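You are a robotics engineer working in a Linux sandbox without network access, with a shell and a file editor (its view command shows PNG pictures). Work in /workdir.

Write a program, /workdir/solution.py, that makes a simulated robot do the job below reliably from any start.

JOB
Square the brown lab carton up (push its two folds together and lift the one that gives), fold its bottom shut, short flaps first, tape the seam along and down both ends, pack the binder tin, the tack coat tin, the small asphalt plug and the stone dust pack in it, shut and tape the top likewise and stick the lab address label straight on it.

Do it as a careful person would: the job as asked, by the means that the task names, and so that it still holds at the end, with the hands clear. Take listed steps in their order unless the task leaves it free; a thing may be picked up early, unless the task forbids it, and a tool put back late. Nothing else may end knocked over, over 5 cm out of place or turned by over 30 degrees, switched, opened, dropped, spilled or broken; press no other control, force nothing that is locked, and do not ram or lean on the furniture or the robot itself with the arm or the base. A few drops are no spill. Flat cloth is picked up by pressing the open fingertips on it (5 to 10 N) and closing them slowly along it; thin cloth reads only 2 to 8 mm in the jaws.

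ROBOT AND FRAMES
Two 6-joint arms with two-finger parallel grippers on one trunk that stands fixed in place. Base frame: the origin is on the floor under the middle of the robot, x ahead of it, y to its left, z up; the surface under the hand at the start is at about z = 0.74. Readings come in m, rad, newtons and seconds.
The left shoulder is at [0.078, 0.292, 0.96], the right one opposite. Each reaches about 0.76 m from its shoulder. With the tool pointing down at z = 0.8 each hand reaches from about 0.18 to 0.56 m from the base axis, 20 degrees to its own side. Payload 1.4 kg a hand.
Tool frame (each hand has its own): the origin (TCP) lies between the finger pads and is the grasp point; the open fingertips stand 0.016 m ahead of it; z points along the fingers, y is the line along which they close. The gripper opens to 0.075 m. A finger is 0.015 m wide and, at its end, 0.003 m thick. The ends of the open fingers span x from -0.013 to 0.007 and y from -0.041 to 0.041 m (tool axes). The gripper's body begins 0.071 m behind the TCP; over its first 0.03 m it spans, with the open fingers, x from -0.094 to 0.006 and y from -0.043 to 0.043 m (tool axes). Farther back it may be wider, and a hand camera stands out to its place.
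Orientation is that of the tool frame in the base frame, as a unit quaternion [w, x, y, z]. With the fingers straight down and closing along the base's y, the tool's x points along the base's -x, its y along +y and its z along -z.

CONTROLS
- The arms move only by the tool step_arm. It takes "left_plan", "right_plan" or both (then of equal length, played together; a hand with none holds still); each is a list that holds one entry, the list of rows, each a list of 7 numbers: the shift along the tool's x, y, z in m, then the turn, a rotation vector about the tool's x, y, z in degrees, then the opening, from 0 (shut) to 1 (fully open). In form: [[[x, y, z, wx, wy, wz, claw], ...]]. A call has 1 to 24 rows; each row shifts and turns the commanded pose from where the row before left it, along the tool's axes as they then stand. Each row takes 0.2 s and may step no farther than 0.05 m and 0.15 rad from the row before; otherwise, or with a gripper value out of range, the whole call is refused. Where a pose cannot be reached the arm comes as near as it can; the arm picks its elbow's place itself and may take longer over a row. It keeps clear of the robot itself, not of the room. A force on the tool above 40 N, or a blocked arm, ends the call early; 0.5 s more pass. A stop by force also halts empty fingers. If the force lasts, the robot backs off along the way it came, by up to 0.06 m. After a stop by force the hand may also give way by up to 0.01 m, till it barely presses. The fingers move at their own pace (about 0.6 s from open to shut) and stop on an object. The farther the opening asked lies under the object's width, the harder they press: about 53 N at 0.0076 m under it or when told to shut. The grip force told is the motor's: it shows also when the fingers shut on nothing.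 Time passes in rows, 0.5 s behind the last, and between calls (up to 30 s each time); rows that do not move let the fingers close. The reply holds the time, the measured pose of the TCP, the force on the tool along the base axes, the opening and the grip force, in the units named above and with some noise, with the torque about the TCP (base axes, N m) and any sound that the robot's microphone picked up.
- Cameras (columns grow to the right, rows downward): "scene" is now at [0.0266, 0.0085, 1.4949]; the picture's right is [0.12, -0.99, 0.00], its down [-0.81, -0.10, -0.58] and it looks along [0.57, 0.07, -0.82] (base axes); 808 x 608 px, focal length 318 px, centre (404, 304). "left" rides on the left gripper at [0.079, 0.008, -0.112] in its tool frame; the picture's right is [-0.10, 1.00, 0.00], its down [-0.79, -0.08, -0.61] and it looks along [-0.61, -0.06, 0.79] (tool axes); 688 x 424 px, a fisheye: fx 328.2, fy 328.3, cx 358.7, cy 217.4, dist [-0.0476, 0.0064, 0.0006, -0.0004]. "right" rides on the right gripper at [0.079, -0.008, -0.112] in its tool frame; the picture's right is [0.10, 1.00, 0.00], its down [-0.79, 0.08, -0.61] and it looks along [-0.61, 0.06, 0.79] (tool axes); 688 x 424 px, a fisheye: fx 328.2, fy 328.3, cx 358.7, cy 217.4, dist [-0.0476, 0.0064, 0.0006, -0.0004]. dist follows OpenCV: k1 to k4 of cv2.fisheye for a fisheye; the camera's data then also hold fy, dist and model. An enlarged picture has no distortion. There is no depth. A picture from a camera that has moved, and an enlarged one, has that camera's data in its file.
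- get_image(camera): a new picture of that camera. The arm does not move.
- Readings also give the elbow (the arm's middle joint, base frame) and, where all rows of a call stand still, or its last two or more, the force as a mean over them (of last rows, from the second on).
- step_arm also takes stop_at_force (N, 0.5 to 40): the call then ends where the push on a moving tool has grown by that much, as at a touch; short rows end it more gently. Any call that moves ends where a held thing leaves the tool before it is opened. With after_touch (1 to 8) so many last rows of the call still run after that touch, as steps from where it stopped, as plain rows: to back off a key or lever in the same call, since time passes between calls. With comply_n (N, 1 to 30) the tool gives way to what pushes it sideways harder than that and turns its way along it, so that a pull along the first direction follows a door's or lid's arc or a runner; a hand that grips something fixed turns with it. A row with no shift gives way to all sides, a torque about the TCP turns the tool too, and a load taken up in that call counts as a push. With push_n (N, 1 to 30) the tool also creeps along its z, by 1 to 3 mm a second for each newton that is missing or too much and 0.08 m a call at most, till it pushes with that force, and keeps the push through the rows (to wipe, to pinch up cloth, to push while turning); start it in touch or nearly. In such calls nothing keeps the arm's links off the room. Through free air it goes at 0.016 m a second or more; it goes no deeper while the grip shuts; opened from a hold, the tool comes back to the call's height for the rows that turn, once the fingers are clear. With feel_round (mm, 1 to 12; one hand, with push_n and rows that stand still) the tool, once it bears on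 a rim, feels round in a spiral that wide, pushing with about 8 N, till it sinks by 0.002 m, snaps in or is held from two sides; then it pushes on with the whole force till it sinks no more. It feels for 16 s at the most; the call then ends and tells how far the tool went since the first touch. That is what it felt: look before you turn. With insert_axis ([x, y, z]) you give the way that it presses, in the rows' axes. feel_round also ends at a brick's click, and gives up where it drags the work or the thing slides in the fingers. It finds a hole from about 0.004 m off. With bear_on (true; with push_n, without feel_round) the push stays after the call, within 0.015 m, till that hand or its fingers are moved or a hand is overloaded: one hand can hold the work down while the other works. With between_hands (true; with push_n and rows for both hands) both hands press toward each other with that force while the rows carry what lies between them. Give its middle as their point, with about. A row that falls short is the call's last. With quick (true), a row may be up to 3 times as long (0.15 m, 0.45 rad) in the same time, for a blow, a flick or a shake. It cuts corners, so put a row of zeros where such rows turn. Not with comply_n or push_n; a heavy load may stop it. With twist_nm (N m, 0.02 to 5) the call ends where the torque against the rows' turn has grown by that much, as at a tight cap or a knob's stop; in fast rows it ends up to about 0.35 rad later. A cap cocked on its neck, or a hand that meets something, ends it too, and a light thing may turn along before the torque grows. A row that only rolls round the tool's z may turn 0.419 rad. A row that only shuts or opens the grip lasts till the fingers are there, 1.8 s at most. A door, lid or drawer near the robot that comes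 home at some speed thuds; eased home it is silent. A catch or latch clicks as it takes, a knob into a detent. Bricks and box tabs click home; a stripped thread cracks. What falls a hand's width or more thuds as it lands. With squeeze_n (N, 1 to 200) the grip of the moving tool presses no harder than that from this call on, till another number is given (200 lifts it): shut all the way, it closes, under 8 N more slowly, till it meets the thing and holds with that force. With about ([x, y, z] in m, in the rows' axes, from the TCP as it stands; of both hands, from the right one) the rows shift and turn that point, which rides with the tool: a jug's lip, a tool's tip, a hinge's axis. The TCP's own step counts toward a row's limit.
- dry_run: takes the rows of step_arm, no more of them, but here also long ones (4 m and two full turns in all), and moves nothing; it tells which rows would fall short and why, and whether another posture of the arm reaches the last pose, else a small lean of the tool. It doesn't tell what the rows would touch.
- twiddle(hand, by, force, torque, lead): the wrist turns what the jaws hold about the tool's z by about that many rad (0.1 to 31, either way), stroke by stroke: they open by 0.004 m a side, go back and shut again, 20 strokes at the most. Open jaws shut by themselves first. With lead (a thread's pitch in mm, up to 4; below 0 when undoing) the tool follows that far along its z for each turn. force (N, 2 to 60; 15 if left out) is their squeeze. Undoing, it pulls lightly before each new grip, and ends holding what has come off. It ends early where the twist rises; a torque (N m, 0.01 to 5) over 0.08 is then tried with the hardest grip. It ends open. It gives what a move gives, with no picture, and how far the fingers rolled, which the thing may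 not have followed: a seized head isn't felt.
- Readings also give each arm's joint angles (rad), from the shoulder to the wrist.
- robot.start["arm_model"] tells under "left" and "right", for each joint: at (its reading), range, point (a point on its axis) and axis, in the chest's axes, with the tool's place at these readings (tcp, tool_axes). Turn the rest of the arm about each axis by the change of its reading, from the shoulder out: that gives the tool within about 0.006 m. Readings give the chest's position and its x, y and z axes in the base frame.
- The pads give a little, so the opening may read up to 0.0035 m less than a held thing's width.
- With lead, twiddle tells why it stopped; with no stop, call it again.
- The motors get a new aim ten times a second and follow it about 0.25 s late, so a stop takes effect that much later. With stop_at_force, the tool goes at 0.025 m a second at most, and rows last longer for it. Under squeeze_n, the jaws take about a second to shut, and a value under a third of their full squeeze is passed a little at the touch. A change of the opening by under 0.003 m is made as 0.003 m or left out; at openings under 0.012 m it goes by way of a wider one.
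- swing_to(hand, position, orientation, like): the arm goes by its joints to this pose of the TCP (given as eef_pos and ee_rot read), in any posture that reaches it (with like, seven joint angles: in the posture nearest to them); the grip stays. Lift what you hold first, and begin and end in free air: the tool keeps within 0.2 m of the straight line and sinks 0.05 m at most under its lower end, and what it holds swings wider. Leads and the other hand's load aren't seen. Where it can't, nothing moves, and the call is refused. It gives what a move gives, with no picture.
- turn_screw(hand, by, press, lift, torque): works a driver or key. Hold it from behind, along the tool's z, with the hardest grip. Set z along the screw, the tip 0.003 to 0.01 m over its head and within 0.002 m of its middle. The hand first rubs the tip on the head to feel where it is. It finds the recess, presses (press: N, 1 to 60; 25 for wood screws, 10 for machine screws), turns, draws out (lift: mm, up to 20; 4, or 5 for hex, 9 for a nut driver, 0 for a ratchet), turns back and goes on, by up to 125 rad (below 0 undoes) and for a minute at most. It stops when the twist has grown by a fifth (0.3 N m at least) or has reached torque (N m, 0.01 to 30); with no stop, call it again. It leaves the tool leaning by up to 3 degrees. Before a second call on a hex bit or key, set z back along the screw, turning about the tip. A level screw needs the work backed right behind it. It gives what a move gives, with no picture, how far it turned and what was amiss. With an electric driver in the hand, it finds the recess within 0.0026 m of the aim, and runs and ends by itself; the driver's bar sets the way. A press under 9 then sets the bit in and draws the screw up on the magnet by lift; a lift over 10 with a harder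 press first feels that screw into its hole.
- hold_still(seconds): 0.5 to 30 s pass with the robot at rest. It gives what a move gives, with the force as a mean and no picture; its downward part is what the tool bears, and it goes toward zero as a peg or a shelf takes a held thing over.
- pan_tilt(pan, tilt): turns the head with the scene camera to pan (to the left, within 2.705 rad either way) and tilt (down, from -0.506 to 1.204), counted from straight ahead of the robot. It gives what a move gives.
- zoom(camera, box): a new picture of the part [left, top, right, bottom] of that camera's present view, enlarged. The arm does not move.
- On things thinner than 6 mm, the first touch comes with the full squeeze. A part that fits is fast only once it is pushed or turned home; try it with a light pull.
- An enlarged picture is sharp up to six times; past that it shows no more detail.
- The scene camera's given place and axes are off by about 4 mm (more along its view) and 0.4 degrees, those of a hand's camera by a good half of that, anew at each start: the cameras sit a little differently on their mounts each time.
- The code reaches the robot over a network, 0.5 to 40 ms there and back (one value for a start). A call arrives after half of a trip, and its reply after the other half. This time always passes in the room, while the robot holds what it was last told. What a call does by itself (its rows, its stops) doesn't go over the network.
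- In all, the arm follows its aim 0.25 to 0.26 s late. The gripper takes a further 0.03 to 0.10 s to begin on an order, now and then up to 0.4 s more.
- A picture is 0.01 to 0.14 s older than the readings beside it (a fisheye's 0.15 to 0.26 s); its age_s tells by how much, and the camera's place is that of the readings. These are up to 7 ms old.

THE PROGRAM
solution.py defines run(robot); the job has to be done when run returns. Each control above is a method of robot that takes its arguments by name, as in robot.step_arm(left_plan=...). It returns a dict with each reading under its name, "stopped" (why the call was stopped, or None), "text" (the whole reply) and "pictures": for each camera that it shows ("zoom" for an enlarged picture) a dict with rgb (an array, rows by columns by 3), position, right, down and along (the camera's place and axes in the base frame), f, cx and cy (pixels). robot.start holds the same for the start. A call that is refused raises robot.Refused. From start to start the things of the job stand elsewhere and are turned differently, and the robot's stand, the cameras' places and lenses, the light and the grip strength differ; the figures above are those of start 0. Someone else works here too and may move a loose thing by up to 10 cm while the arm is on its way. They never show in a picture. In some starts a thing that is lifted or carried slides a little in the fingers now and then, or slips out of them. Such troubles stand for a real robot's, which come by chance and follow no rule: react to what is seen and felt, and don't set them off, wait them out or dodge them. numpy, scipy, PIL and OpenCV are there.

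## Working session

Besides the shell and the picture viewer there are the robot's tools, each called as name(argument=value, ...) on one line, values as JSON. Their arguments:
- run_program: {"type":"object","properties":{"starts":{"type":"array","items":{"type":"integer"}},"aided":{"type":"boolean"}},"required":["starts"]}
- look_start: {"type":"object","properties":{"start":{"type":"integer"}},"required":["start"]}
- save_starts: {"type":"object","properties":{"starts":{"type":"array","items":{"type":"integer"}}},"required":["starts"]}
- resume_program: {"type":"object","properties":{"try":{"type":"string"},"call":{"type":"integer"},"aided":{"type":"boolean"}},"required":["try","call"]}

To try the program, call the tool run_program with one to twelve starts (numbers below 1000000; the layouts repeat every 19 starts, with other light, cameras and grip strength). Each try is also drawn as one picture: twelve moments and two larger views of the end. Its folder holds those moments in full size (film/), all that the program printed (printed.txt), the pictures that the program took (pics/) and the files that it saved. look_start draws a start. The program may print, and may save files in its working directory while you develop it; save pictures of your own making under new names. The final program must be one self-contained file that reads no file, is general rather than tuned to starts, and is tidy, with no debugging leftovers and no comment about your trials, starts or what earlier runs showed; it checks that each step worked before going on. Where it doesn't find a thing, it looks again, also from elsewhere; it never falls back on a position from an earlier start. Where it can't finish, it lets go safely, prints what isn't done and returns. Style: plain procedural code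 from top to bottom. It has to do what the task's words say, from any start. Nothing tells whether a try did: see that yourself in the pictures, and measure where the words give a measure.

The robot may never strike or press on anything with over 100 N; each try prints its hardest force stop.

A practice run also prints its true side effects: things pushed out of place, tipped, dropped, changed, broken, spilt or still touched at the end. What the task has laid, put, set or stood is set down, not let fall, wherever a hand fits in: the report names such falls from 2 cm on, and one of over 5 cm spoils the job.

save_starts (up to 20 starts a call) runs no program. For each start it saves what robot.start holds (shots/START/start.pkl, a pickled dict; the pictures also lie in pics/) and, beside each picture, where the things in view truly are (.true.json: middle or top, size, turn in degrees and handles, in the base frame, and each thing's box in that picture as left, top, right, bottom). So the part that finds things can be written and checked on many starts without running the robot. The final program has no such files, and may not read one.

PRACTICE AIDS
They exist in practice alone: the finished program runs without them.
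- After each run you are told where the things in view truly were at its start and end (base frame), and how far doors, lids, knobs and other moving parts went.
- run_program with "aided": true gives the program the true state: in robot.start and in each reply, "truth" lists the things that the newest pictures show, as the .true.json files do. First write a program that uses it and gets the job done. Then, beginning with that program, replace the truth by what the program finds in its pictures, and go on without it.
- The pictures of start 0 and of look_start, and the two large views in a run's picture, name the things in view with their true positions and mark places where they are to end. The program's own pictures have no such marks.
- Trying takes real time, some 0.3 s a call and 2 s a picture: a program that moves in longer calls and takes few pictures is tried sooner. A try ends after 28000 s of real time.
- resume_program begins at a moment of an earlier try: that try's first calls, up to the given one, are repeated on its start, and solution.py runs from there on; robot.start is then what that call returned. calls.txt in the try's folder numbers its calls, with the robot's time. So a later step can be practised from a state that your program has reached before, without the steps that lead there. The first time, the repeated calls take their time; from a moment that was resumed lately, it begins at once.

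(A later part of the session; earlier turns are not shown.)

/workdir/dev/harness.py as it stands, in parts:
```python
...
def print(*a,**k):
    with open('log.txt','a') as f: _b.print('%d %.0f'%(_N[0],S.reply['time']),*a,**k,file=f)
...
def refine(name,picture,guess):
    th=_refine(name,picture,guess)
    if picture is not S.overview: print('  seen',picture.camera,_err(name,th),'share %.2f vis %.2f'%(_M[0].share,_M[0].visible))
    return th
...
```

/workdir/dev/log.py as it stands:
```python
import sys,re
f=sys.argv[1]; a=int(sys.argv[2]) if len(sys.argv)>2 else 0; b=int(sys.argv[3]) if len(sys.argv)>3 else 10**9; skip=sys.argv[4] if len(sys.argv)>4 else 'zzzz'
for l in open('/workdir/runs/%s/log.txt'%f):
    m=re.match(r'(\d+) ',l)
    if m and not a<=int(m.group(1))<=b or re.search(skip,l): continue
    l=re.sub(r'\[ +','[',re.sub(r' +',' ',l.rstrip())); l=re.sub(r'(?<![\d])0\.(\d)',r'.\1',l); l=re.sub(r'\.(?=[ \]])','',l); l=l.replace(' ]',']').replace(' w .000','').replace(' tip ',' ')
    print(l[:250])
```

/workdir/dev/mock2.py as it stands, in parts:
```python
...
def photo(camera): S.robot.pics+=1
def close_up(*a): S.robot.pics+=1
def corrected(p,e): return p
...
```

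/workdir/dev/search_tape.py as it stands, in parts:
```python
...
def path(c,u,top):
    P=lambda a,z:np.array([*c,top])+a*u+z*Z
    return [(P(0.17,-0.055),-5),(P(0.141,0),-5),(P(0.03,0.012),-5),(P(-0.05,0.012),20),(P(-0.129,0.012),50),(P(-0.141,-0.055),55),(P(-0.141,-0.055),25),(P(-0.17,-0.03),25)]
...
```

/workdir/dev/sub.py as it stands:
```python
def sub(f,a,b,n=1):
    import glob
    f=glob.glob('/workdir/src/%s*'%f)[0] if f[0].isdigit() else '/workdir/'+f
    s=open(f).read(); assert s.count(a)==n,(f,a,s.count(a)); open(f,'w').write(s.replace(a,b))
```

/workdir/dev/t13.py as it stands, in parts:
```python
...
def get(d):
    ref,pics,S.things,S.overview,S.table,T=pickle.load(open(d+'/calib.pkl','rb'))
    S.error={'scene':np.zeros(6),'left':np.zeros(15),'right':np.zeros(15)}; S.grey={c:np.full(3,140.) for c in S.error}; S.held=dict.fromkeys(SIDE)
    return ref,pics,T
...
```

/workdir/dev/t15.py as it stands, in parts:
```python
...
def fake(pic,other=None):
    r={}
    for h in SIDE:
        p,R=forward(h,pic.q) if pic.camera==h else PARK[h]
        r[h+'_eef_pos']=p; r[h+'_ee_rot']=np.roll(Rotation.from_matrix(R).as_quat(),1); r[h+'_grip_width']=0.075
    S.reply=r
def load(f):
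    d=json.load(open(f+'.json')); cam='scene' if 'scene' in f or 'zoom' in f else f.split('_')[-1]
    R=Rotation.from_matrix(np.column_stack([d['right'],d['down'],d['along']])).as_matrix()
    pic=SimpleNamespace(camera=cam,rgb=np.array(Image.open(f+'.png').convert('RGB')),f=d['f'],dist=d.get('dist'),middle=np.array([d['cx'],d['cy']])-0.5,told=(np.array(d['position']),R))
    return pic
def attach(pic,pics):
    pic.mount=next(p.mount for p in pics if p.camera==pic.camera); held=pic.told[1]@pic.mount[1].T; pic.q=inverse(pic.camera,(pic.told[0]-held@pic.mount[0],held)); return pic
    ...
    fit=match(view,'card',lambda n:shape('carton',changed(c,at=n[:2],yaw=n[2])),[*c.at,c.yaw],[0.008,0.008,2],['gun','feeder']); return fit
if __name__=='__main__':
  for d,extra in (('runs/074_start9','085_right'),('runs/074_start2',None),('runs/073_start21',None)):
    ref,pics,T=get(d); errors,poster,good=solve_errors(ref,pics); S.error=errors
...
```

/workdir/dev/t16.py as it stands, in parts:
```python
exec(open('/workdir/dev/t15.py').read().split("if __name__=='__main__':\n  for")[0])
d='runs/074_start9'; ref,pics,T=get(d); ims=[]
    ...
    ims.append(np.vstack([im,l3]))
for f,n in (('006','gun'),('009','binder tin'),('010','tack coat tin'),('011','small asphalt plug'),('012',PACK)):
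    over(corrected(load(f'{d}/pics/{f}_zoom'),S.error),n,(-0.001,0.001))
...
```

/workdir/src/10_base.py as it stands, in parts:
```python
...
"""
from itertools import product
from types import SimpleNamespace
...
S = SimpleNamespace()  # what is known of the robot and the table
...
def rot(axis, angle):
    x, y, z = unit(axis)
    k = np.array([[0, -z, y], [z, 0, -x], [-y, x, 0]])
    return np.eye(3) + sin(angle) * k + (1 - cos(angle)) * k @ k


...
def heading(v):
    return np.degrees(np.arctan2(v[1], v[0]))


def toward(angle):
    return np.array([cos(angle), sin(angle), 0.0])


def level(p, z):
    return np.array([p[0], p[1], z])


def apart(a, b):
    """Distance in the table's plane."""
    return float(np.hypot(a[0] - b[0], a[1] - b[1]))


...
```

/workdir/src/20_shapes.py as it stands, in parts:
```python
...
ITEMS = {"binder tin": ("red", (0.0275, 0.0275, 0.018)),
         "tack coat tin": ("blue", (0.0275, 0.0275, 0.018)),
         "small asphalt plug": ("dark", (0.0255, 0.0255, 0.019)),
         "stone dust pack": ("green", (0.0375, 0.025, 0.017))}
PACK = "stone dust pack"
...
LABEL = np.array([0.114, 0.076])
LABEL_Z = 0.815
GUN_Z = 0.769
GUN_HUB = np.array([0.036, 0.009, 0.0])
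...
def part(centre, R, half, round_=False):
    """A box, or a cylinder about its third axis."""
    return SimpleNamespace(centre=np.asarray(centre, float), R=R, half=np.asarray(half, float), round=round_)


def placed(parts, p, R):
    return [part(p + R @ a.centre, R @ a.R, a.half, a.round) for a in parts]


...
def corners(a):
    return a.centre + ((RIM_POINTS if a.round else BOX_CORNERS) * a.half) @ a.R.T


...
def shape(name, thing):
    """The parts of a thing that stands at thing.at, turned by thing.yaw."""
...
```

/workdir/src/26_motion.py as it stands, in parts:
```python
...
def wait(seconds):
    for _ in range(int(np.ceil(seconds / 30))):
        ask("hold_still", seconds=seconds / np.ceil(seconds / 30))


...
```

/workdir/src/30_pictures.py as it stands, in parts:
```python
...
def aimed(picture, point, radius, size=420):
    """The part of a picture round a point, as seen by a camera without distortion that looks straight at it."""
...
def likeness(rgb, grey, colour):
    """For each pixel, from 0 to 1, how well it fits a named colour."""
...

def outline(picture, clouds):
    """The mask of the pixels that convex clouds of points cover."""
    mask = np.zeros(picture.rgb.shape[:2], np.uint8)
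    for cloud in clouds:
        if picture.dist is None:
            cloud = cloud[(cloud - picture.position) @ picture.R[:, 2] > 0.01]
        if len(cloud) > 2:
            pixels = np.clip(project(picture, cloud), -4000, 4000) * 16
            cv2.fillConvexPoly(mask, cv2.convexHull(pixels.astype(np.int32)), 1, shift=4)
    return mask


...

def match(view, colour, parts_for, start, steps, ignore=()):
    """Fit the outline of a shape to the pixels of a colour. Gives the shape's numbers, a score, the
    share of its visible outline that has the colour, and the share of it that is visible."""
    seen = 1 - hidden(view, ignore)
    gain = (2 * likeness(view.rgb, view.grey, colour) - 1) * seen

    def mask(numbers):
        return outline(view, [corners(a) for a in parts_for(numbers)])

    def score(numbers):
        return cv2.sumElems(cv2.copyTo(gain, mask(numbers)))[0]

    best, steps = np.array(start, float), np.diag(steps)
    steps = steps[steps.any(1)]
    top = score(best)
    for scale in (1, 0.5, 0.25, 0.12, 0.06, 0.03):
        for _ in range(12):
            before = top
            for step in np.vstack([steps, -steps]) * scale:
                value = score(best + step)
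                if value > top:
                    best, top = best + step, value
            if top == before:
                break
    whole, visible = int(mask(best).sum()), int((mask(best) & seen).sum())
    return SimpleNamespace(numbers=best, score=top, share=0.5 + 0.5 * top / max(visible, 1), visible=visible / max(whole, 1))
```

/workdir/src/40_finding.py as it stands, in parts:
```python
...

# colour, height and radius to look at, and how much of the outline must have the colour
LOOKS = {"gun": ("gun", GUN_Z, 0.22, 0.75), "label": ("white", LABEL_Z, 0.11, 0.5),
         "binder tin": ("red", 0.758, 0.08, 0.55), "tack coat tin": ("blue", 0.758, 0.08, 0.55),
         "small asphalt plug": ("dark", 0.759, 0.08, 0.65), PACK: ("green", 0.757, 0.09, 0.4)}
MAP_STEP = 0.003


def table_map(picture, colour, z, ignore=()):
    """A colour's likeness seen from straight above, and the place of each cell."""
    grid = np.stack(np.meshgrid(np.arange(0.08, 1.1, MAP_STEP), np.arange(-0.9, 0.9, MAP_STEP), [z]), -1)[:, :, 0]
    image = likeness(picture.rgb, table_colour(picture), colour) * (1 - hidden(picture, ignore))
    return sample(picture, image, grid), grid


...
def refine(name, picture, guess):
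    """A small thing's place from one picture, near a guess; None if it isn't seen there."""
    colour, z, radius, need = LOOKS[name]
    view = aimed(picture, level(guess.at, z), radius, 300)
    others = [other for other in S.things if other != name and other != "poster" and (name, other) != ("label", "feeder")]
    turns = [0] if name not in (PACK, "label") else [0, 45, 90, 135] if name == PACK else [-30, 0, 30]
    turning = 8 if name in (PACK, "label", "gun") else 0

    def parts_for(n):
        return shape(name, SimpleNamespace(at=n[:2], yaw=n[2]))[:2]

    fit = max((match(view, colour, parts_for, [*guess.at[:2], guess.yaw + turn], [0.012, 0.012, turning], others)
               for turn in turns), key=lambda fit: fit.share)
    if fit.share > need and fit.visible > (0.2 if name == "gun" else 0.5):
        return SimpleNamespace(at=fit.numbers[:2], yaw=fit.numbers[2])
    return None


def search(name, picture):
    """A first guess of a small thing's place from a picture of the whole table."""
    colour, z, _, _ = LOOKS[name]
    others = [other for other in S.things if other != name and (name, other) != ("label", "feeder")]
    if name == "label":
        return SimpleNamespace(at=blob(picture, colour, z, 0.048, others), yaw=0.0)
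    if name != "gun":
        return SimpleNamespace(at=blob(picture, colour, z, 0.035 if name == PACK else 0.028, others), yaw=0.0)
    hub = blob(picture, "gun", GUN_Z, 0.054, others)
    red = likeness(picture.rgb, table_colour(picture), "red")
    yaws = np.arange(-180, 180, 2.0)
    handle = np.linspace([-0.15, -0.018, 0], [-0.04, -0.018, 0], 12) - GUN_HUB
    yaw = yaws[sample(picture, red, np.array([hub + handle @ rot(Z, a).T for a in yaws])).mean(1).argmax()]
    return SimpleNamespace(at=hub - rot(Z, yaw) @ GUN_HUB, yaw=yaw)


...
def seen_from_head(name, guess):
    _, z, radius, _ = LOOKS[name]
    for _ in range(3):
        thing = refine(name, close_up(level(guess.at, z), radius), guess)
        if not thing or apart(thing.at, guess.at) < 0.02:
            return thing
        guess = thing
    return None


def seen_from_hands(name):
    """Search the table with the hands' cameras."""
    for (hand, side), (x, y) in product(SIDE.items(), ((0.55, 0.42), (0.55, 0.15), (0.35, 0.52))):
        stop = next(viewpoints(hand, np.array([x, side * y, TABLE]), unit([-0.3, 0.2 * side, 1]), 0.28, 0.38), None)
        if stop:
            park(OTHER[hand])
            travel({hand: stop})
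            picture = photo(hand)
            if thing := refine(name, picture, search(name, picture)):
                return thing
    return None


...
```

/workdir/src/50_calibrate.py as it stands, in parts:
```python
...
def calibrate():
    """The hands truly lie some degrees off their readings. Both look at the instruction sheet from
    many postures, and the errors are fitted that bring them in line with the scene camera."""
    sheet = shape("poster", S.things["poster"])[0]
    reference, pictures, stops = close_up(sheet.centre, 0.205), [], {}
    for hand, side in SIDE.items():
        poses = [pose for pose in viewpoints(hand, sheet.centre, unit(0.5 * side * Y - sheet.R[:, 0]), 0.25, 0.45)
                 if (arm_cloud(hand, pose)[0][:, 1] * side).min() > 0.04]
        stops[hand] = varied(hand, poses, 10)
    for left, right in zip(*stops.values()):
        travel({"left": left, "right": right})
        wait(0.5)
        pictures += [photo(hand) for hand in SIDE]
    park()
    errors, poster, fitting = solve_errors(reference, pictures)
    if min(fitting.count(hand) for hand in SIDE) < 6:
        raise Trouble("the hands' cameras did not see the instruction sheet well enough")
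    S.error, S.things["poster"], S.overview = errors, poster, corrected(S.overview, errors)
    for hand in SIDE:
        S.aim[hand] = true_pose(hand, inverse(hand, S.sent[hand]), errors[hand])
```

View /tmp/s.png

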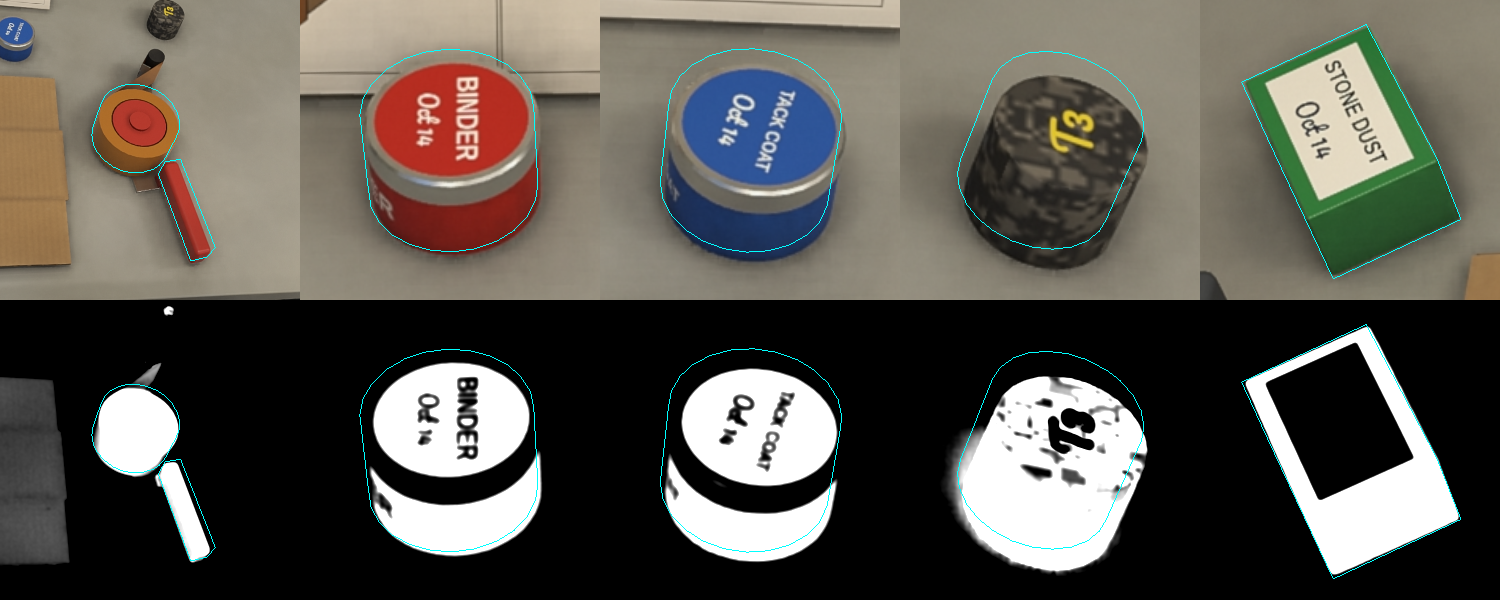

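```bash
cd /workdir; cat > dev/t17.py <<'E'
exec(open('/workdir/dev/t15.py').read().split("if __name__=='__main__':\n  for")[0])
d='runs/074_start9'; ref,pics,T=get(d); ims=[]
st=pickle.load(open(d+'/ckpt3.pkl','rb')); S.error=st['error']; S.things=st['things']; S.table=st['table']
ov=corrected(load(d+'/pics/075_scene'),S.error); fake(ov); print(S.table,{k:v.at for k,v in S.things.items()})
print(search('tack coat tin',ov))
v,g=table_map(ov,'blue',0.758); ims.append(cv2.resize(np.repeat((v.T[::-1,::-1]*255).astype(np.uint8)[...,None],3,-1),(700,400)))
pic=corrected(attach(load(d+'/pics/085_right'),pics),S.error); fake(pic)
th=SimpleNamespace(at=np.array([0.466-0.0125,-0.271-0.002]),yaw=9.4)
v=aimed(pic,level(th.at,GUN_Z),0.22,400); im=v.rgb.copy()
for a in shape('gun',th):
    cv2.drawContours(im,cv2.findContours(outline(v,[corners(a)]),cv2.RETR_LIST,cv2.CHAIN_APPROX_NONE)[0],-1,(0,255,255),1)
ims.append(im); ims.append(np.repeat((likeness(v.rgb,v.grey,'red')*255).astype(np.uint8)[...,None],3,-1))
import glob
top=np.hstack(ims)
b=cv2.resize(np.array(Image.open(glob.glob('runs/052*/pics/366_right.png')[0]).convert('RGB')),(750,462))
z=corrected(load(d+'/pics/068_zoom'),S.error); fake(z); v=aimed(z,level(th.at,GUN_Z),0.17,750); im=v.rgb.copy()
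for a in shape('gun',th):
    cv2.drawContours(im,cv2.findContours(outline(v,[corners(a)]),cv2.RETR_LIST,cv2.CHAIN_APPROX_NONE)[0],-1,(0,255,255),1)
Image.fromarray(np.vstack([top,np.hstack([cv2.copyMakeBorder(b,0,288,0,0,0),im])])).save('/tmp/s.png')
E
python3 dev/t17.py
```

```text
[ 0.262  0.962 -0.651  0.749] {'poster': array([0.724, 0.045]), 'gun': array([ 0.456, -0.272]), 'carton': array([0.452, 0.048]), 'feeder': array([0.476, 0.377]), 'label': array([0.45 , 0.377]), 'binder tin': array([0.683, 0.058]), 'small asphalt plug': array([ 0.702, -0.338]), 'stone dust pack': array([0.628, 0.302]), 'tack coat tin': array([ 0.657, -0.127])}
namespace(at=array([ 0.668, -0.111,  0.758]), yaw=0.0)
```

View /tmp/s.png

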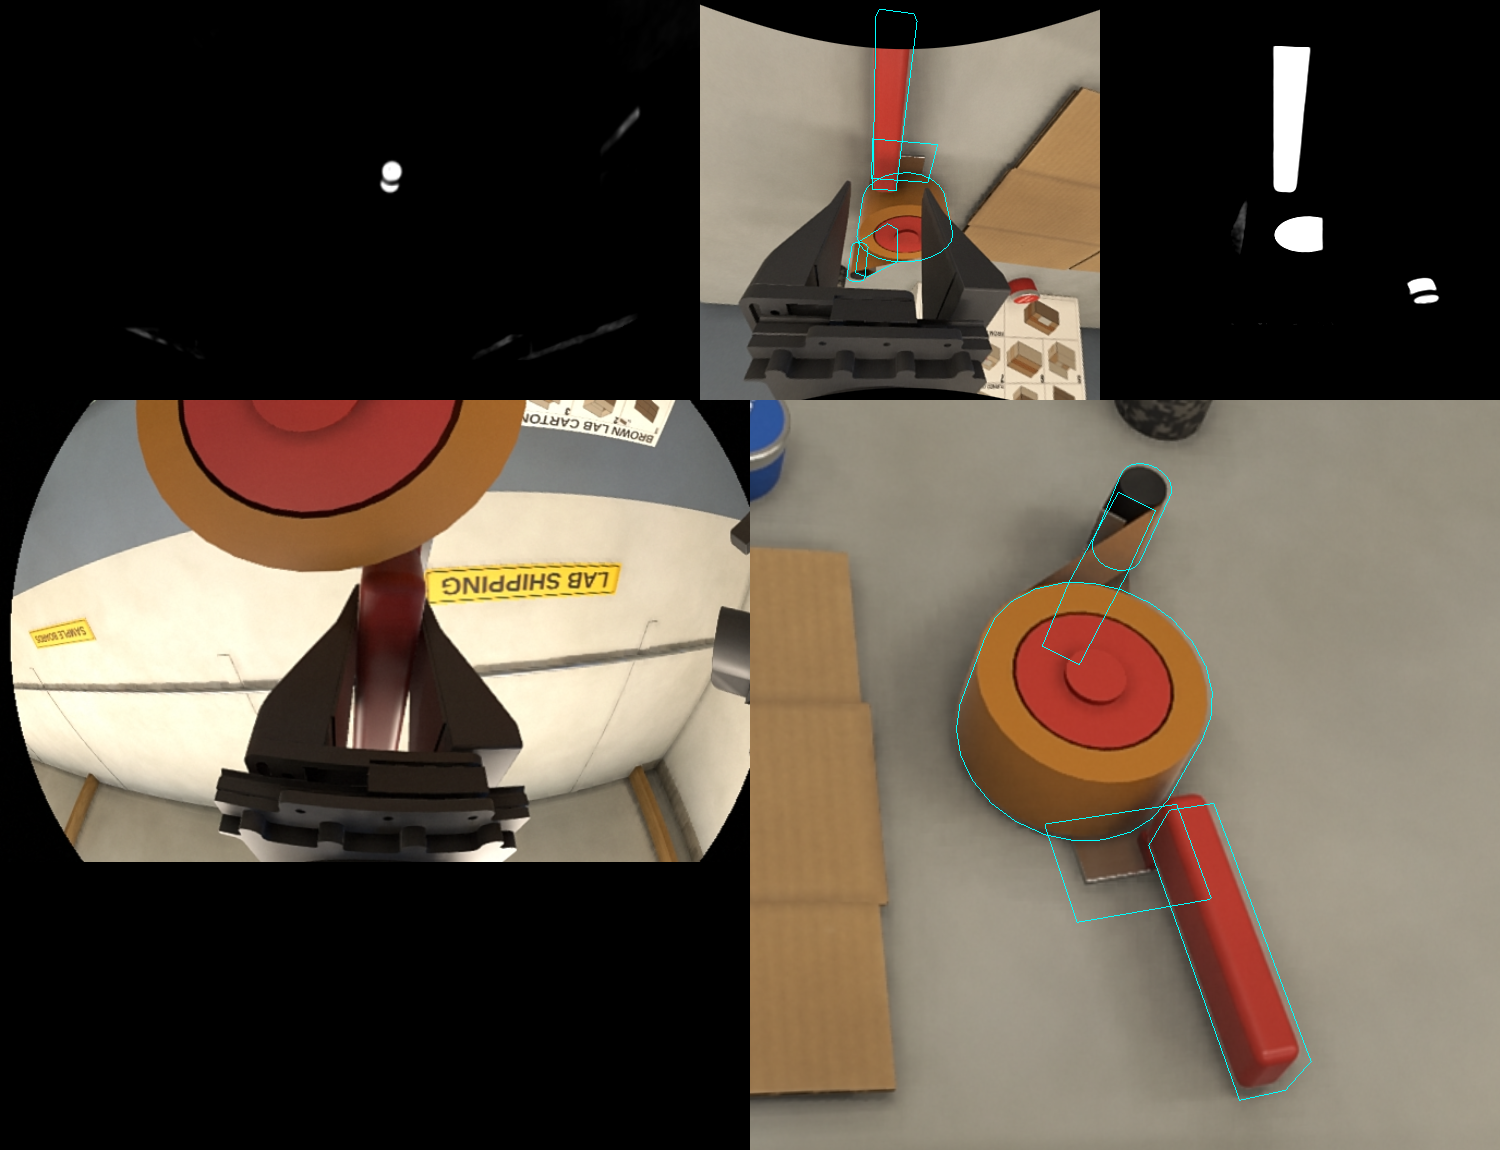

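```bash
cd /workdir; python3 - <<'E'
import sys; sys.path.insert(0,'dev')
from sub import sub
sub('30','''def outline(picture, clouds):
    """The mask of the pixels that convex clouds of points cover."""
    mask = np.zeros(picture.rgb.shape[:2], np.uint8)
    for cloud in clouds:
''','''def outline(picture, clouds, paints=repeat(1)):
    """The mask of the pixels that convex clouds of points cover; a paint of 0 rubs out what lies behind."""
    mask = np.zeros(picture.rgb.shape[:2], np.uint8)
    for cloud, paint in zip(clouds, paints):
''')
sub('30','cv2.convexHull(pixels.astype(np.int32)), 1, shift=4)','cv2.convexHull(pixels.astype(np.int32)), paint, shift=4)')
sub('10','from itertools import product','from itertools import product, repeat')
sub('30','''def match(view, colour, parts_for, start, steps, ignore=()):''','''def match(view, colour, parts_for, start, steps, ignore=(), paints=repeat(1)):''')
sub('30','''[corners(a) for a in parts_for(numbers)])''','''[corners(a) for a in parts_for(numbers)], paints)''')
sub('40','''# colour, height and radius to look at, and how much of the outline must have the colour
LOOKS = {"gun": ("gun", GUN_Z, 0.22, 0.75), "label": ("white", LABEL_Z, 0.11, 0.5),
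         "binder tin": ("red", 0.758, 0.08, 0.55), "tack coat tin": ("blue", 0.758, 0.08, 0.55),
         "small asphalt plug": ("dark", 0.759, 0.08, 0.65), PACK: ("green", 0.757, 0.09, 0.4)}
MAP_STEP = 0.003
''','''def patch(centre, half, round_=False):
    return part(centre, np.eye(3), half, round_)


def look(colour, z, radius, parts, paints=(1,)):
    """A thing's colour, the height and radius to look at, and its parts that have the colour (1) or hide it (0)."""
    return SimpleNamespace(colour=colour, z=z, radius=radius, parts=parts, paints=paints)


TIN = [patch(-0.005 * Z, (0.0268, 0.0268, 0.013), True), patch(0.013 * Z, (0.0275, 0.0275, 0.005), True),
       patch(0.018 * Z, (0.0245, 0.0245, 0), True)]
LOOKS = {"gun": look("red", GUN_Z, 0.2, [patch((-0.089, -0.018, 0), (0.062, 0.0098, 0.0148)),
                                         patch(GUN_HUB + 0.0265 * Z, (0.036, 0.036, 0), True)], (1, 1)),
         "label": look("white", LABEL_Z, 0.11, [patch(0 * Z, (*LABEL / 2, 0))]),
         "binder tin": look("red", 0.758, 0.08, TIN, (1, 0, 1)),
         "tack coat tin": look("blue", 0.758, 0.08, TIN, (1, 0, 1)),
         "small asphalt plug": look("dark", 0.759, 0.08, [patch(0 * Z, ITEMS["small asphalt plug"][1], True)]),
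         PACK: look("green", 0.757, 0.09, [patch(0 * Z, ITEMS[PACK][1]), patch(0.017 * Z, (0.028, 0.0185, 0))], (1, 0))}
MAP_STEP = 0.003
''')
sub('40','''    colour, z, radius, need = LOOKS[name]
    view = aimed(picture, level(guess.at, z), radius, 300)
    others = [other for other in S.things if other != name and other != "poster" and (name, other) != ("label", "feeder")]
    turns = [0] if name not in (PACK, "label") else [0, 45, 90, 135] if name == PACK else [-30, 0, 30]
    turning = 8 if name in (PACK, "label", "gun") else 0

    def parts_for(n):
        return shape(name, SimpleNamespace(at=n[:2], yaw=n[2]))[:2]

    fit = max((match(view, colour, parts_for, [*guess.at[:2], guess.yaw + turn], [0.012, 0.012, turning], others)
               for turn in turns), key=lambda fit: fit.share)
    if fit.share > need and fit.visible > (0.2 if name == "gun" else 0.5):
        return SimpleNamespace(at=fit.numbers[:2], yaw=fit.numbers[2])
    return None
''','''    looks = LOOKS[name]
    view = aimed(picture, level(guess.at, looks.z), looks.radius, 300)
    others = [other for other in S.things if other != name and other != "poster" and (name, other) != ("label", "feeder")]
    away = 0.018 * toward(heading(view.R[:, 2]))[:2]
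    starts = {"gun": [(0, 0)], "label": [(0, 0), (0, -30), (0, 30)], PACK: [(0, a) for a in range(0, 180, 30)]}.get(name)

    def parts_for(n):
        return placed(looks.parts, level(n, looks.z), rot(Z, n[2]))

    fit = max((match(view, looks.colour, parts_for, [*(guess.at[:2] + step * away), guess.yaw + turn],
                     [0.012, 0.012, 8 * bool(starts)], others, looks.paints)
               for step, turn in starts or [(0, 0), (-1, 0), (1, 0)]), key=lambda fit: fit.score)
    if fit.share > 0.65 and fit.visible > (0.2 if name == "gun" else 0.45):
        return SimpleNamespace(at=fit.numbers[:2], yaw=fit.numbers[2])
    return None
''')
sub('40','''    colour, z, _, _ = LOOKS[name]
''','''    colour, z = LOOKS[name].colour, LOOKS[name].z
''')
sub('40','''    _, z, radius, _ = LOOKS[name]
    for _ in range(3):
        thing = refine(name, close_up(level(guess.at, z), radius), guess)''','''    for _ in range(3):
        thing = refine(name, close_up(level(guess.at, LOOKS[name].z), LOOKS[name].radius), guess)''')
sub('40','''            picture = photo(hand)
            if thing := refine(name, picture, search(name, picture)):
                return thing
    return None
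''','''            wait(0.5)
            picture = photo(hand)
            thing = refine(name, picture, search(name, picture))
            if thing and apart(thing.at, (x, side * y)) < 0.25:
                return thing
    return None
''')
E
cat > dev/t18.py <<'E'
exec(open('/workdir/dev/t15.py').read().split("if __name__=='__main__':\n  for")[0])
NAME={'gun':'red tape gun','label':'lab address label'}
_m=match; M=[]
def match(*a,**k): M.append(_m(*a,**k)); return M[-1]
for d in ('runs/074_start9','runs/074_start2','runs/073_start21'):
  ref,pics,T=get(d); things=dict(S.things)
  for f,n in (('006','gun'),('008','label'),('009','binder tin'),('010','tack coat tin'),('011','small asphalt plug'),('012',PACK)):
    try: pic=corrected(load(f'{d}/pics/{f}_zoom'),S.error)
    except Exception: continue
    fake(pic); t=T[NAME.get(n,n)]; fake(S.overview); g=search(n,S.overview); M.clear(); th=refine(n,pic,g); b=max(M,key=lambda m:m.score)
    print(d[5:],n[:6],((g.at[:2]-t['centre'][:2])*1000).round(),((b.numbers[:2]-t['centre'][:2])*1000).round(1),round((b.numbers[2]-t['yaw']+45)%90-45,1),'share %.2f'%b.share)
d='runs/074_start9'; ref,pics,T=get(d); st=pickle.load(open(d+'/ckpt3.pkl','rb')); S.error=st['error']; S.things=st['things']; S.table=st['table']
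for pic in (corrected(attach(load(d+'/pics/085_right'),pics),S.error),corrected(load(d+'/pics/068_zoom'),S.error)):
    fake(pic); print(refine('gun',pic,S.things['gun']),M[-1].share,M[-1].visible)
E
python3 dev/t18.py
```

```text
074_start9 gun [-4.  3.] [-9.1  3.6] -0.2 share 0.96
074_start9 label [0. 4.] [0.  2.6] -0.5 share 0.85
074_start9 binder [-15.   0.] [-3.8 -0.6] -2.0 share 0.92
074_start9 tack c [13. -2.] [-6.4 -0.1] 17.0 share 0.93
074_start9 small  [-23.   7.] [-11.7   2.1] 10.0 share 0.88
074_start9 stone  [-18.  -9.] [-0.6  0.8] -1.0 share 0.89
074_start2 gun [10. -5.] [ 2.9 -0. ] 0.5 share 0.93
074_start2 label [ 0. -7.] [ 0.  -2.9] 0.5 share 0.79
074_start2 binder [1. 0.] [ 1.3 -1.3] -17.0 share 0.93
074_start2 tack c [21. -7.] [ 3.4 -0.7] -10.0 share 0.95
074_start2 small  [1. 0.] [ 0.7 -0.9] 7.0 share 0.87
074_start2 stone  [-10. -12.] [ 0.4 -1.6] 0.9 share 0.87
073_start21 gun [10.  4.] [2.2 7.6] 0.8 share 0.93
073_start21 label [0. 5.] [-1.6  4.3] 0.5 share 0.79
073_start21 binder [1. 6.] [-0.1  6.4] -17.0 share 0.91
073_start21 tack c [21.  2.] [1.6 9.1] -10.0 share 0.93
073_start21 small  [1. 6.] [-1.2  7.2] 7.0 share 0.87
073_start21 stone  [-13.  -3.] [-0.5  6.8] 0.5 share 0.87
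namespace(at=array([ 0.451, -0.273]), yaw=np.float64(10.160000000000002)) 0.9398344816262942 0.820534223706177
namespace(at=array([ 0.453, -0.271]), yaw=np.float64(10.24)) 0.9616685994175638 1.0
```

```bash
cd /workdir; python3 dev/log.py 074_start9 130 1000 'seen|drag_f|choose' | grep -n -m1 break_ >/dev/null; python3 dev/log.py 074_start9 130 1000 'seen|drag_f|choose' | sed 's/bot .*top.*//' | awk '/break_|press_|bend_|carton/' | sed -n '8,50p' | cut -c1-190
```

```text
165 183 carton lying [.382 -.091] -91.0 fold 2.0 share .98 err [-9.1 -1] -.5 wall 2 
167 184 break_ 1341 l [.39 .138 .762] off [2 -1 3] F [-2 1 2] r [.378 -.324 .765] off [0 -1 1] F [-0 -0 1] | [.391 -.09 .747] -90.5 wall 2 
169 188 break_ 1344 l [.388 .139 .744] off [0 0 0] F [1 1 0] | [.391 -.09 .747] -90.5 wall 2 
171 189 break_ 1345 l [.387 .137 .749] off [-1 -2 -3] F [1 -0 -1] | [.391 -.09 .747] -90.5 wall 2 
173 193 break_ 1344 r [.377 -.325 .743] off [0 0 0] F [-2 0 1] | [.391 -.09 .747] -90.5 wall 2 
175 194 break_ 1345 r [.376 -.324 .747] off [-1 1 -4] F [1 1 -3] | [.391 -.09 .747] -90.5 wall 2 
177 195 break_ 1346 l [.389 .139 .747] off [1 -1 2] F [1 -0 2] r [.377 -.323 .749] off [-2 1 -4] F [-1 0 -1] | [.391 -.09 .747] -90.5 wall 2 
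179 196 break_ 1346 l [.387 .14 .745] off [1 -1 2] F [-3 -0 2] | [.391 -.09 .747] -90.5 wall 2 
181 196 break_ 1348 l [.386 .137 .744] off [0 1 1] F [-5 1 2] r [.376 -.319 .75] off [-2 0 -4] F [-4 2 0] | [.391 -.09 .747] -90.5 wall 2 
183 197 break_ 1348 l [.386 .132 .744] off [-0 1 1] F [4 1 -3] r [.378 -.316 .75] off [-1 -1 -4] F [2 -2 -1] | [.391 -.09 .747] -90.5 wall 2 
185 198 break_ 1348 l [.385 .127 .744] off [-1 0 1] F [0 1 0] r [.377 -.311 .749] off [-2 -1 -4] F [-1 0 2] | [.391 -.09 .747] -90.5 wall 2 
187 199 break_ 1348 l [.385 .123 .744] off [-0 0 0] F [0 -0 -1] r [.377 -.306 .75] off [-1 -0 -4] F [4 -3 -3] | [.391 -.09 .747] -90.5 wall 2 
189 200 break_ 1348 l [.385 .119 .744] off [-1 1 -0] F [-0 1 -1] r [.378 -.303 .749] off [-1 -1 -4] F [2 -2 -1] | [.391 -.088 .747] -90.5 wall 2 
191 200 break_ 1348 l [.386 .118 .743] off [-0 5 -1] F [-0 3 1] r [.379 -.302 .749] off [0 -5 -4] F [0 -4 -0] | [.391 -.087 .747] -90.5 wall 2 
193 201 break_ 1355 l [.385 .118 .744] off [1 11 -5] F [1 4 1] r [.378 -.301 .749] off [3 -16 -6] F [5 -7 -2] | [.391 -.087 .747] -90.5 wall 2 
195 203 break_ 1355 l [.385 .117 .744] off [2 23 -13] F [-0 8 -0] r [.378 -.3 .75] off [7 -32 -13] F [3 -9 -1] | [.392 -.087 .747] -90.7 wall 2 
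197 204 break_ 1355 l [.386 .116 .744] off [3 29 -18] F [2 10 -0] r [.376 -.299 .759] off [7 -38 -21] F [1 -9 -1] | [.39 -.087 .751] -90.7 wall 5 
199 205 break_ 1355 l [.386 .115 .745] off [3 29 -19] F [2 10 -0] r [.374 -.298 .779] off [4 -36 -20] F [0 -9 -3] | [.39 -.086 .761] -91.1 wall 10 
201 206 bend_o 1376 l [.386 .115 .746] off [3 33 -23] F [-1 11 -1] r [.375 -.291 .798] off [6 -42 -19] F [2 -14 0] | [.39 -.084 .77] -90.9 wall 18 
203 208 bend_o 1376 l [.386 .115 .746] off [2 34 -25] F [6 7 -6] r [.376 -.279 .826] off [4 -40 -15] F [-1 -11 2] | [.39 -.078 .784] -90.7 wall 28 
205 209 bend_o 1376 l [.39 .1 .749] off [6 34 -26] F [2 11 -2] r [.376 -.263 .866] off [3 -30 -7] F [-2 -10 5] | [.392 -.077 .806] -91.6 wall 47 
207 210 bend_o 1376 l [.388 .085 .745] off [4 22 -18] F [-4 7 1] r [.377 -.248 .891] off [0 -16 -2] F [3 -6 2] | [.393 -.077 .817] -91.4 wall 60 
209 212 bend_o 1376 l [.392 .07 .745] off [8 16 -8] F [-5 8 5] r [.379 -.225 .908] off [-0 -6 -0] F [1 -4 4] | [.396 -.073 .826] -92.0 wall 74 
211 213 bend_o 1376 l [.386 .057 .746] off [2 8 -8] F [0 2 -2] r [.38 -.184 .915] off [-1 -2 3] F [2 -2 3] | [.392 -.06 .829] -90.9 wall 93 
213 215 bend_o 1376 l [.386 .057 .746] off [1 8 -9] F [-1 2 -1] r [.382 -.141 .908] off [-0 -1 3] F [0 -1 3] | [.392 -.038 .826] -90.7 wall 109 
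215 216 bend_o 1376 l [.386 .055 .748] off [2 7 -8] F [3 2 -1] r [.382 -.114 .897] off [-0 -1 2] F [-2 -2 1] | [.393 -.024 .821] -90.9 wall 120 
217 218 bend_o 1376 l [.386 .055 .748] off [1 6 -7] F [1 1 -1] r [.382 -.093 .883] off [-1 -3 3] F [-2 -2 2] | [.393 -.016 .815] -91.4 wall 129 
220 245 bend_o 1379 l [.385 .058 .744] off [1 -1 6] F [-0 0 3] r [.382 -.126 .897] off [-1 2 -4] F [-0 0 -0] | [.392 -.032 .819] -91.6 wall 118 
222 247 bend_o 1379 l [.385 .058 .744] off [1 -1 6] F [-1 0 2] r [.38 -.161 .906] off [-2 2 -5] F [-1 0 -2] | [.391 -.048 .825] -91.4 wall 106 
224 248 bend_o 1379 l [.385 .058 .744] off [1 -1 6] F [-0 -0 4] r [.38 -.198 .908] off [-2 1 -5] F [-0 0 -2] | [.39 -.067 .828] -91.6 wall 93 
226 250 bend_o 1379 l [.385 .059 .744] off [1 -5 6] F [1 -1 1] r [.38 -.228 .907] off [-1 1 -2] F [5 0 0] | [.39 -.081 .828] -91.4 wall 83 
228 251 bend_o 1380 l [.382 .097 .76] off [-3 -0 -3] F [-1 -2 -2] r [.379 -.262 .927] off [-1 2 -2] F [-8 3 -3] | [.39 -.082 .828] -91.4 wall 82 
235 260 carton lying [.381 -.085] -92.5 fold 84.2 share .96 err [-7.8 -3] -1.5 wall 82 
239 269 bend_o 1376 l [.387 .05 .75] off [0 5 -5] F [-1 0 -2] r [.375 -.199 .915] off [-0 -1 2] F [-3 -1 -0] | [.39 -.072 .829] -91.6 wall 92 
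241 271 bend_o 1376 l [.387 .05 .75] off [0 5 -6] F [-2 2 0] r [.377 -.156 .909] off [-0 -1 3] F [-3 -2 2] | [.39 -.052 .825] -91.6 wall 107 
243 272 bend_o 1376 l [.387 .05 .75] off [0 5 -6] F [2 1 -1] r [.379 -.129 .898] off [0 -1 3] F [-2 -1 2] | [.391 -.04 .819] -91.8 wall 117 
245 274 bend_o 1376 l [.387 .049 .751] off [0 5 -6] F [1 1 -0] r [.38 -.108 .885] off [-0 -3 3] F [0 -1 2] | [.391 -.03 .812] -91.8 wall 126 
248 301 bend_o 1379 l [.387 .054 .744] off [1 -2 5] F [1 -2 1] r [.378 -.141 .902] off [-1 3 1] F [-6 -1 0] | [.39 -.045 .821] -92.0 wall 114 
250 303 bend_o 1379 l [.387 .054 .744] off [0 -2 5] F [-1 1 2] r [.376 -.175 .912] off [-1 3 1] F [-0 0 0] | [.39 -.062 .826] -92.0 wall 102 
252 304 bend_o 1379 l [.387 .054 .744] off [0 -2 5] F [-1 0 3] r [.375 -.21 .916] off [-1 3 2] F [-2 1 -0] | [.389 -.08 .829] -92.3 wall 90 
254 306 bend_o 1379 l [.387 .056 .744] off [0 -5 5] F [1 -1 -0] r [.373 -.241 .912] off [-1 3 4] F [-3 2 0] | [.388 -.095 .827] -92.0 wall 80 
256 307 bend_o 1380 l [.385 .094 .76] off [-4 -0 -4] F [-3 -2 -1] r [.372 -.278 .929] off [-0 1 1] F [-2 1 -2] | [.388 -.096 .827] -92.0 wall 80 
261 315 carton lying [.379 -.097] -93.5 fold 81.4 share .96 err [-9.1 -1.9] -1.5 wall 80 
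```

```bash
cd /workdir; cat dev/e17.py dev/e18.py | cut -c1-220; for r in 040 041 042 043 044 046 051 066 069; do echo "== $r"; ls runs/${r}_*/ | tr '\n' ' '; grep -ho "left wall[^;]*" runs/${r}_*/printed.txt | tail -2 | cut -c1-150;  tail -n 3 runs/${r}_*/printed.txt | cut -c1-260; done
```

```text
from lib import *
def run(robot):
    begin(robot); V=ST['V']; F=V['F']; u,v,_=F; TL,TR=V['TL'],V['TR']
    def go(a,f):
        k=np.clip((a-30)/50,0,1); s=0.06*k*u
        RL=rot(v,-20*k)@V['RL']; RR=V['RR']
        A=TL+s+0.001*Z; C=TR+s+0.17*((cs(a)[0]-1)*u+(cs(a)[1]-0.035)*Z); d=unit(C-A)
        move2({'left':[loaded('left',*finger(A,RL,-1,0.006),f*d-1*Z)],'right':[loaded('right',*finger(C,RR,1,0.006),-f*d)]},step=0.01); snap(None)
        T=ST['truth']
        print(a,(F@wrist_force('left')[0]).round(1),(F@wrist_force('right')[0]).round(1),ST['r']['left_force'],ST['r']['right_force'],F@(ftip('left',-1,0.006)-A),F@(ftip('right',1,0.006)-C),T['brown lab carton left wall'
    for a in(20,30,45,60,75,90,100,110): go(a,11 if a<50 else 9)
    snap_at('a',TL+0.15*u+0.08*Z,0.25)
    a0=110
    for f in(6,4,2,0): go(110,f)
    for a in(100,90,80): go(a,0)
    move2({'left':[(ST['cmd']['left'][0]-0.03*u+0.01*Z,None)],'right':[(ST['cmd']['right'][0]+0.03*u+0.04*Z,None)]}); snap(None); print(short())
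    call('hold_still',seconds=10); snap('b'); print(short())
from lib import *
def run(robot):
    begin(robot)
    ang=lambda: (snap(None),ST['r']['time'],ST['truth']['brown lab carton left wall']['now'])[1:]
    print(tip('left'),tip('right'))
    move2({'left':[(ST['cmd']['left'][0]+[0,0.04,0.1],None)],'right':[(ST['cmd']['right'][0]+[0,-0.12,0.03],None)]},step=0.04); print(ang())
    for k in(0.5,1,2,4,8,15,30): call('hold_still',seconds=k); print(ang())
== 040
a.pkl a.png b.pkl b.png calls.txt cmdlog.pkl film film.png pics printed.txt solution.py 80 [-2.9  0.2 -0.6] [ 0.6 -0.2  1.9] [1.0, -0.3, 1.7] [7.0, 0.9, 1.7] [ 0.0051 -0.0039 -0.0001] [-0.0003 -0.0005 -0.0045] 87.2 [0.431, -0.037, 0.915] 
 rw=67 lw=67 bw=113 lbf=0 rbf=-0 fbf=0 bbf=0 ltf=0 rtf=0 ftf=1 btf=0 in=[0.386, -0.029, 0.828] -90.0
 rw=62 lw=62 bw=118 lbf=0 rbf=-0 fbf=0 bbf=0 ltf=0 rtf=0 ftf=1 btf=0 in=[0.386, -0.029, 0.828] -90.0
== 041
calls.txt cmdlog.pkl film film.png pics printed.txt solution.py (125.8, [0.394, 0.006, 0.828])
(125.7, [0.394, 0.006, 0.828])
(125.7, [0.394, 0.006, 0.828])
== 042
calls.txt cmdlog.pkl film film.png pics printed.txt solution.py   File "/workdir/dev/lib.py", line 62, in play
    raise RuntimeError([l for l in r['text'].split('\n') if 'out of reach' in l])
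RuntimeError: ['left hand out of reach, approached as far as the arm can: row 2 (row 2: joint 4 at its end (1 is at the shoulder); short by 0.029 m and 0.017 rad)']
== 043
a.pkl a.png b.pkl b.png c.pkl c.png calls.txt cmdlog.pkl d.pkl d.png film film.png pics printed.txt solution.py [28] down t=159.4 rt=83 | l p=[0.4027 0.1456 0.8843] e=[ -3.3  17.  -10.2] er=[ 3.5  0.5 -0.6] F=[-0.3, 9.1, 2.7] w=0.0751 | r p=[ 0.4186 -0.1348  0.8795] e=[  2.6 -24.1 -14.6] er=[-4.8 -2.1  0.5] F=[0.4, -9.3, 0.2] w=0.0751 
['front bottom flap', 'front top flap'] (array([0.368 , 0.0045, 0.876 ]), array([ 0.0788, -0.9969,  0.    ]), array([-0., -0., -1.]))  rw=88 lw=88 bw=92 lbf=-0 rbf=0 fbf=0 bbf=0 ltf=-0 rtf=0 ftf=2 btf=0 in=[0.368, 0.007, 0.921] -85.0
['front bottom flap', 'back top flap', 'front top flap'] (array([0.368 , 0.0045, 0.876 ]), array([ 0.0788, -0.9969,  0.    ]), array([-0., -0., -1.]))  rw=88 lw=88 bw=92 lbf=-0 rbf=0 fbf=0 bbf=0 ltf=-0 rtf=0 ftf=2 btf=0 in=[0.368, 0.007, 0.921] -85.0
== 044
a.pkl a.png b.pkl b.png calls.txt cmdlog.pkl film film.png pics printed.txt solution.py 130 240.1 119.6 125.5 87.7 [0.3705 0.0035 0.876 ] [ 0.4  1.7 -2.4] [ 0.  -1.7 -2.2] 
back 242.1 72.1 75.9 87.7 [0.3705 0.0035 0.876 ] [-0.3  1.2  2.3] [-0.5 -1.2  2.5] 
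back 252.7 72.1 75.9 87.7 [0.3705 0.0035 0.876 ] [-0.1  1.3  2.4] [-0.4 -1.   2. ] 
== 046
a.pkl a.png calls.txt cmdlog.pkl film film.png pics printed.txt solution.py back 269.6 102.6 104.6 87.7 [0.3715 0.0035 0.876 ] [0.  1.5 2.6] [-0.5 -1.   1.9] 
25 293.7 168.5 172.0 87.8 [0.3725 0.0035 0.876 ] [ 0.9  5.  -0.7] [ 1.  -4.7 -1.1] 
back 297.1 102.9 105.6 87.8 [0.374  0.0035 0.876 ] [0.1 1.2 2.4] [-0.5 -1.3  2.3] 
== 051
calls.txt cmdlog.pkl far0.pkl far0.png far1.pkl far1.png far2.pkl far2.png film film.png hold.pkl hold.png near0.pkl near0.png near1.pkl near1.png near2.pkl near2.png pics printed.txt solution.py (0.015, 14) 387.8 long 87.5 90.6 87.7 [ 0.3865 -0.073   0.876 ] -88.9 [  0.9  -1.8 -10.6] [0.3728 0.0461 0.9289] 
(0, 16) 389.0 long 90.6 90.6 87.7 [ 0.387 -0.073  0.876] -89.1 [  1.2  -3.  -17.5] [0.3728 0.0462 0.9261] 
(0, 22) 390.2 long 90.6 90.6 87.7 [ 0.3865 -0.073   0.876 ] -88.9 [  0.5  -1.7 -21.6] [0.3689 0.047  0.9202] 
== 066
a.pkl a.png b.pkl b.png c.pkl c.png calls.txt cmdlog.pkl d.pkl d.png film film.png pics printed.txt solution.py z.pkl z.png 36 tilt 539.0 roller [-0.159  0.001 -0.015] lam 20 er 0.03 box 0.008 -87.1 [2.7, 6.3, -3.9]  
37 tilt 540.4 roller [-0.16   0.002 -0.013] lam 12 er 0.04 box 0.015 -86.9 [1.2, 3.6, -3.4]  
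40 back 548.5 roller [0.203 0.005 0.115] lam 10 er 0.15 box 0.031 -87.1 [-3.5, 2.4, -7.1]  snap
== 069
a.pkl a.png b.pkl b.png calls.txt cmdlog.pkl film film.png pics printed.txt solution.py turned (array([ 0.3755, -0.093 ,  0.867 ]), array([-0.0669, -0.9765,  0.2048]), array([0.1104, 0.2007, 0.9734]))
[51]  t=590.8 rt=160 | l p=[0.407  0.0465 0.8809] e=[-16.1  37.  -35.7] er=[ 9.8  2.  -2.3] F=[-7.0, 10.9, -1.3] w=0.0751 | r p=[ 0.387  -0.2353  0.9045] e=[ -0.4 -14.4 -10.7] er=[-2.4 -2.   0.3] F=[-2.4, -7.9, 0.3] w=0.0748 
['inside', 'front bottom flap', 'back bottom flap'] (array([ 0.382 , -0.0875,  0.792 ]), array([-0.1342, -0.9909,  0.    ]), array([-0., -0.,  1.]))  rw=88 lw=88 bw=92 lbf=99 rbf=101 fbf=90 bbf=91 ltf=1 rtf=0 ftf=1 btf=0 in=[0.398, -0.124, 0.964] -86.0 
```

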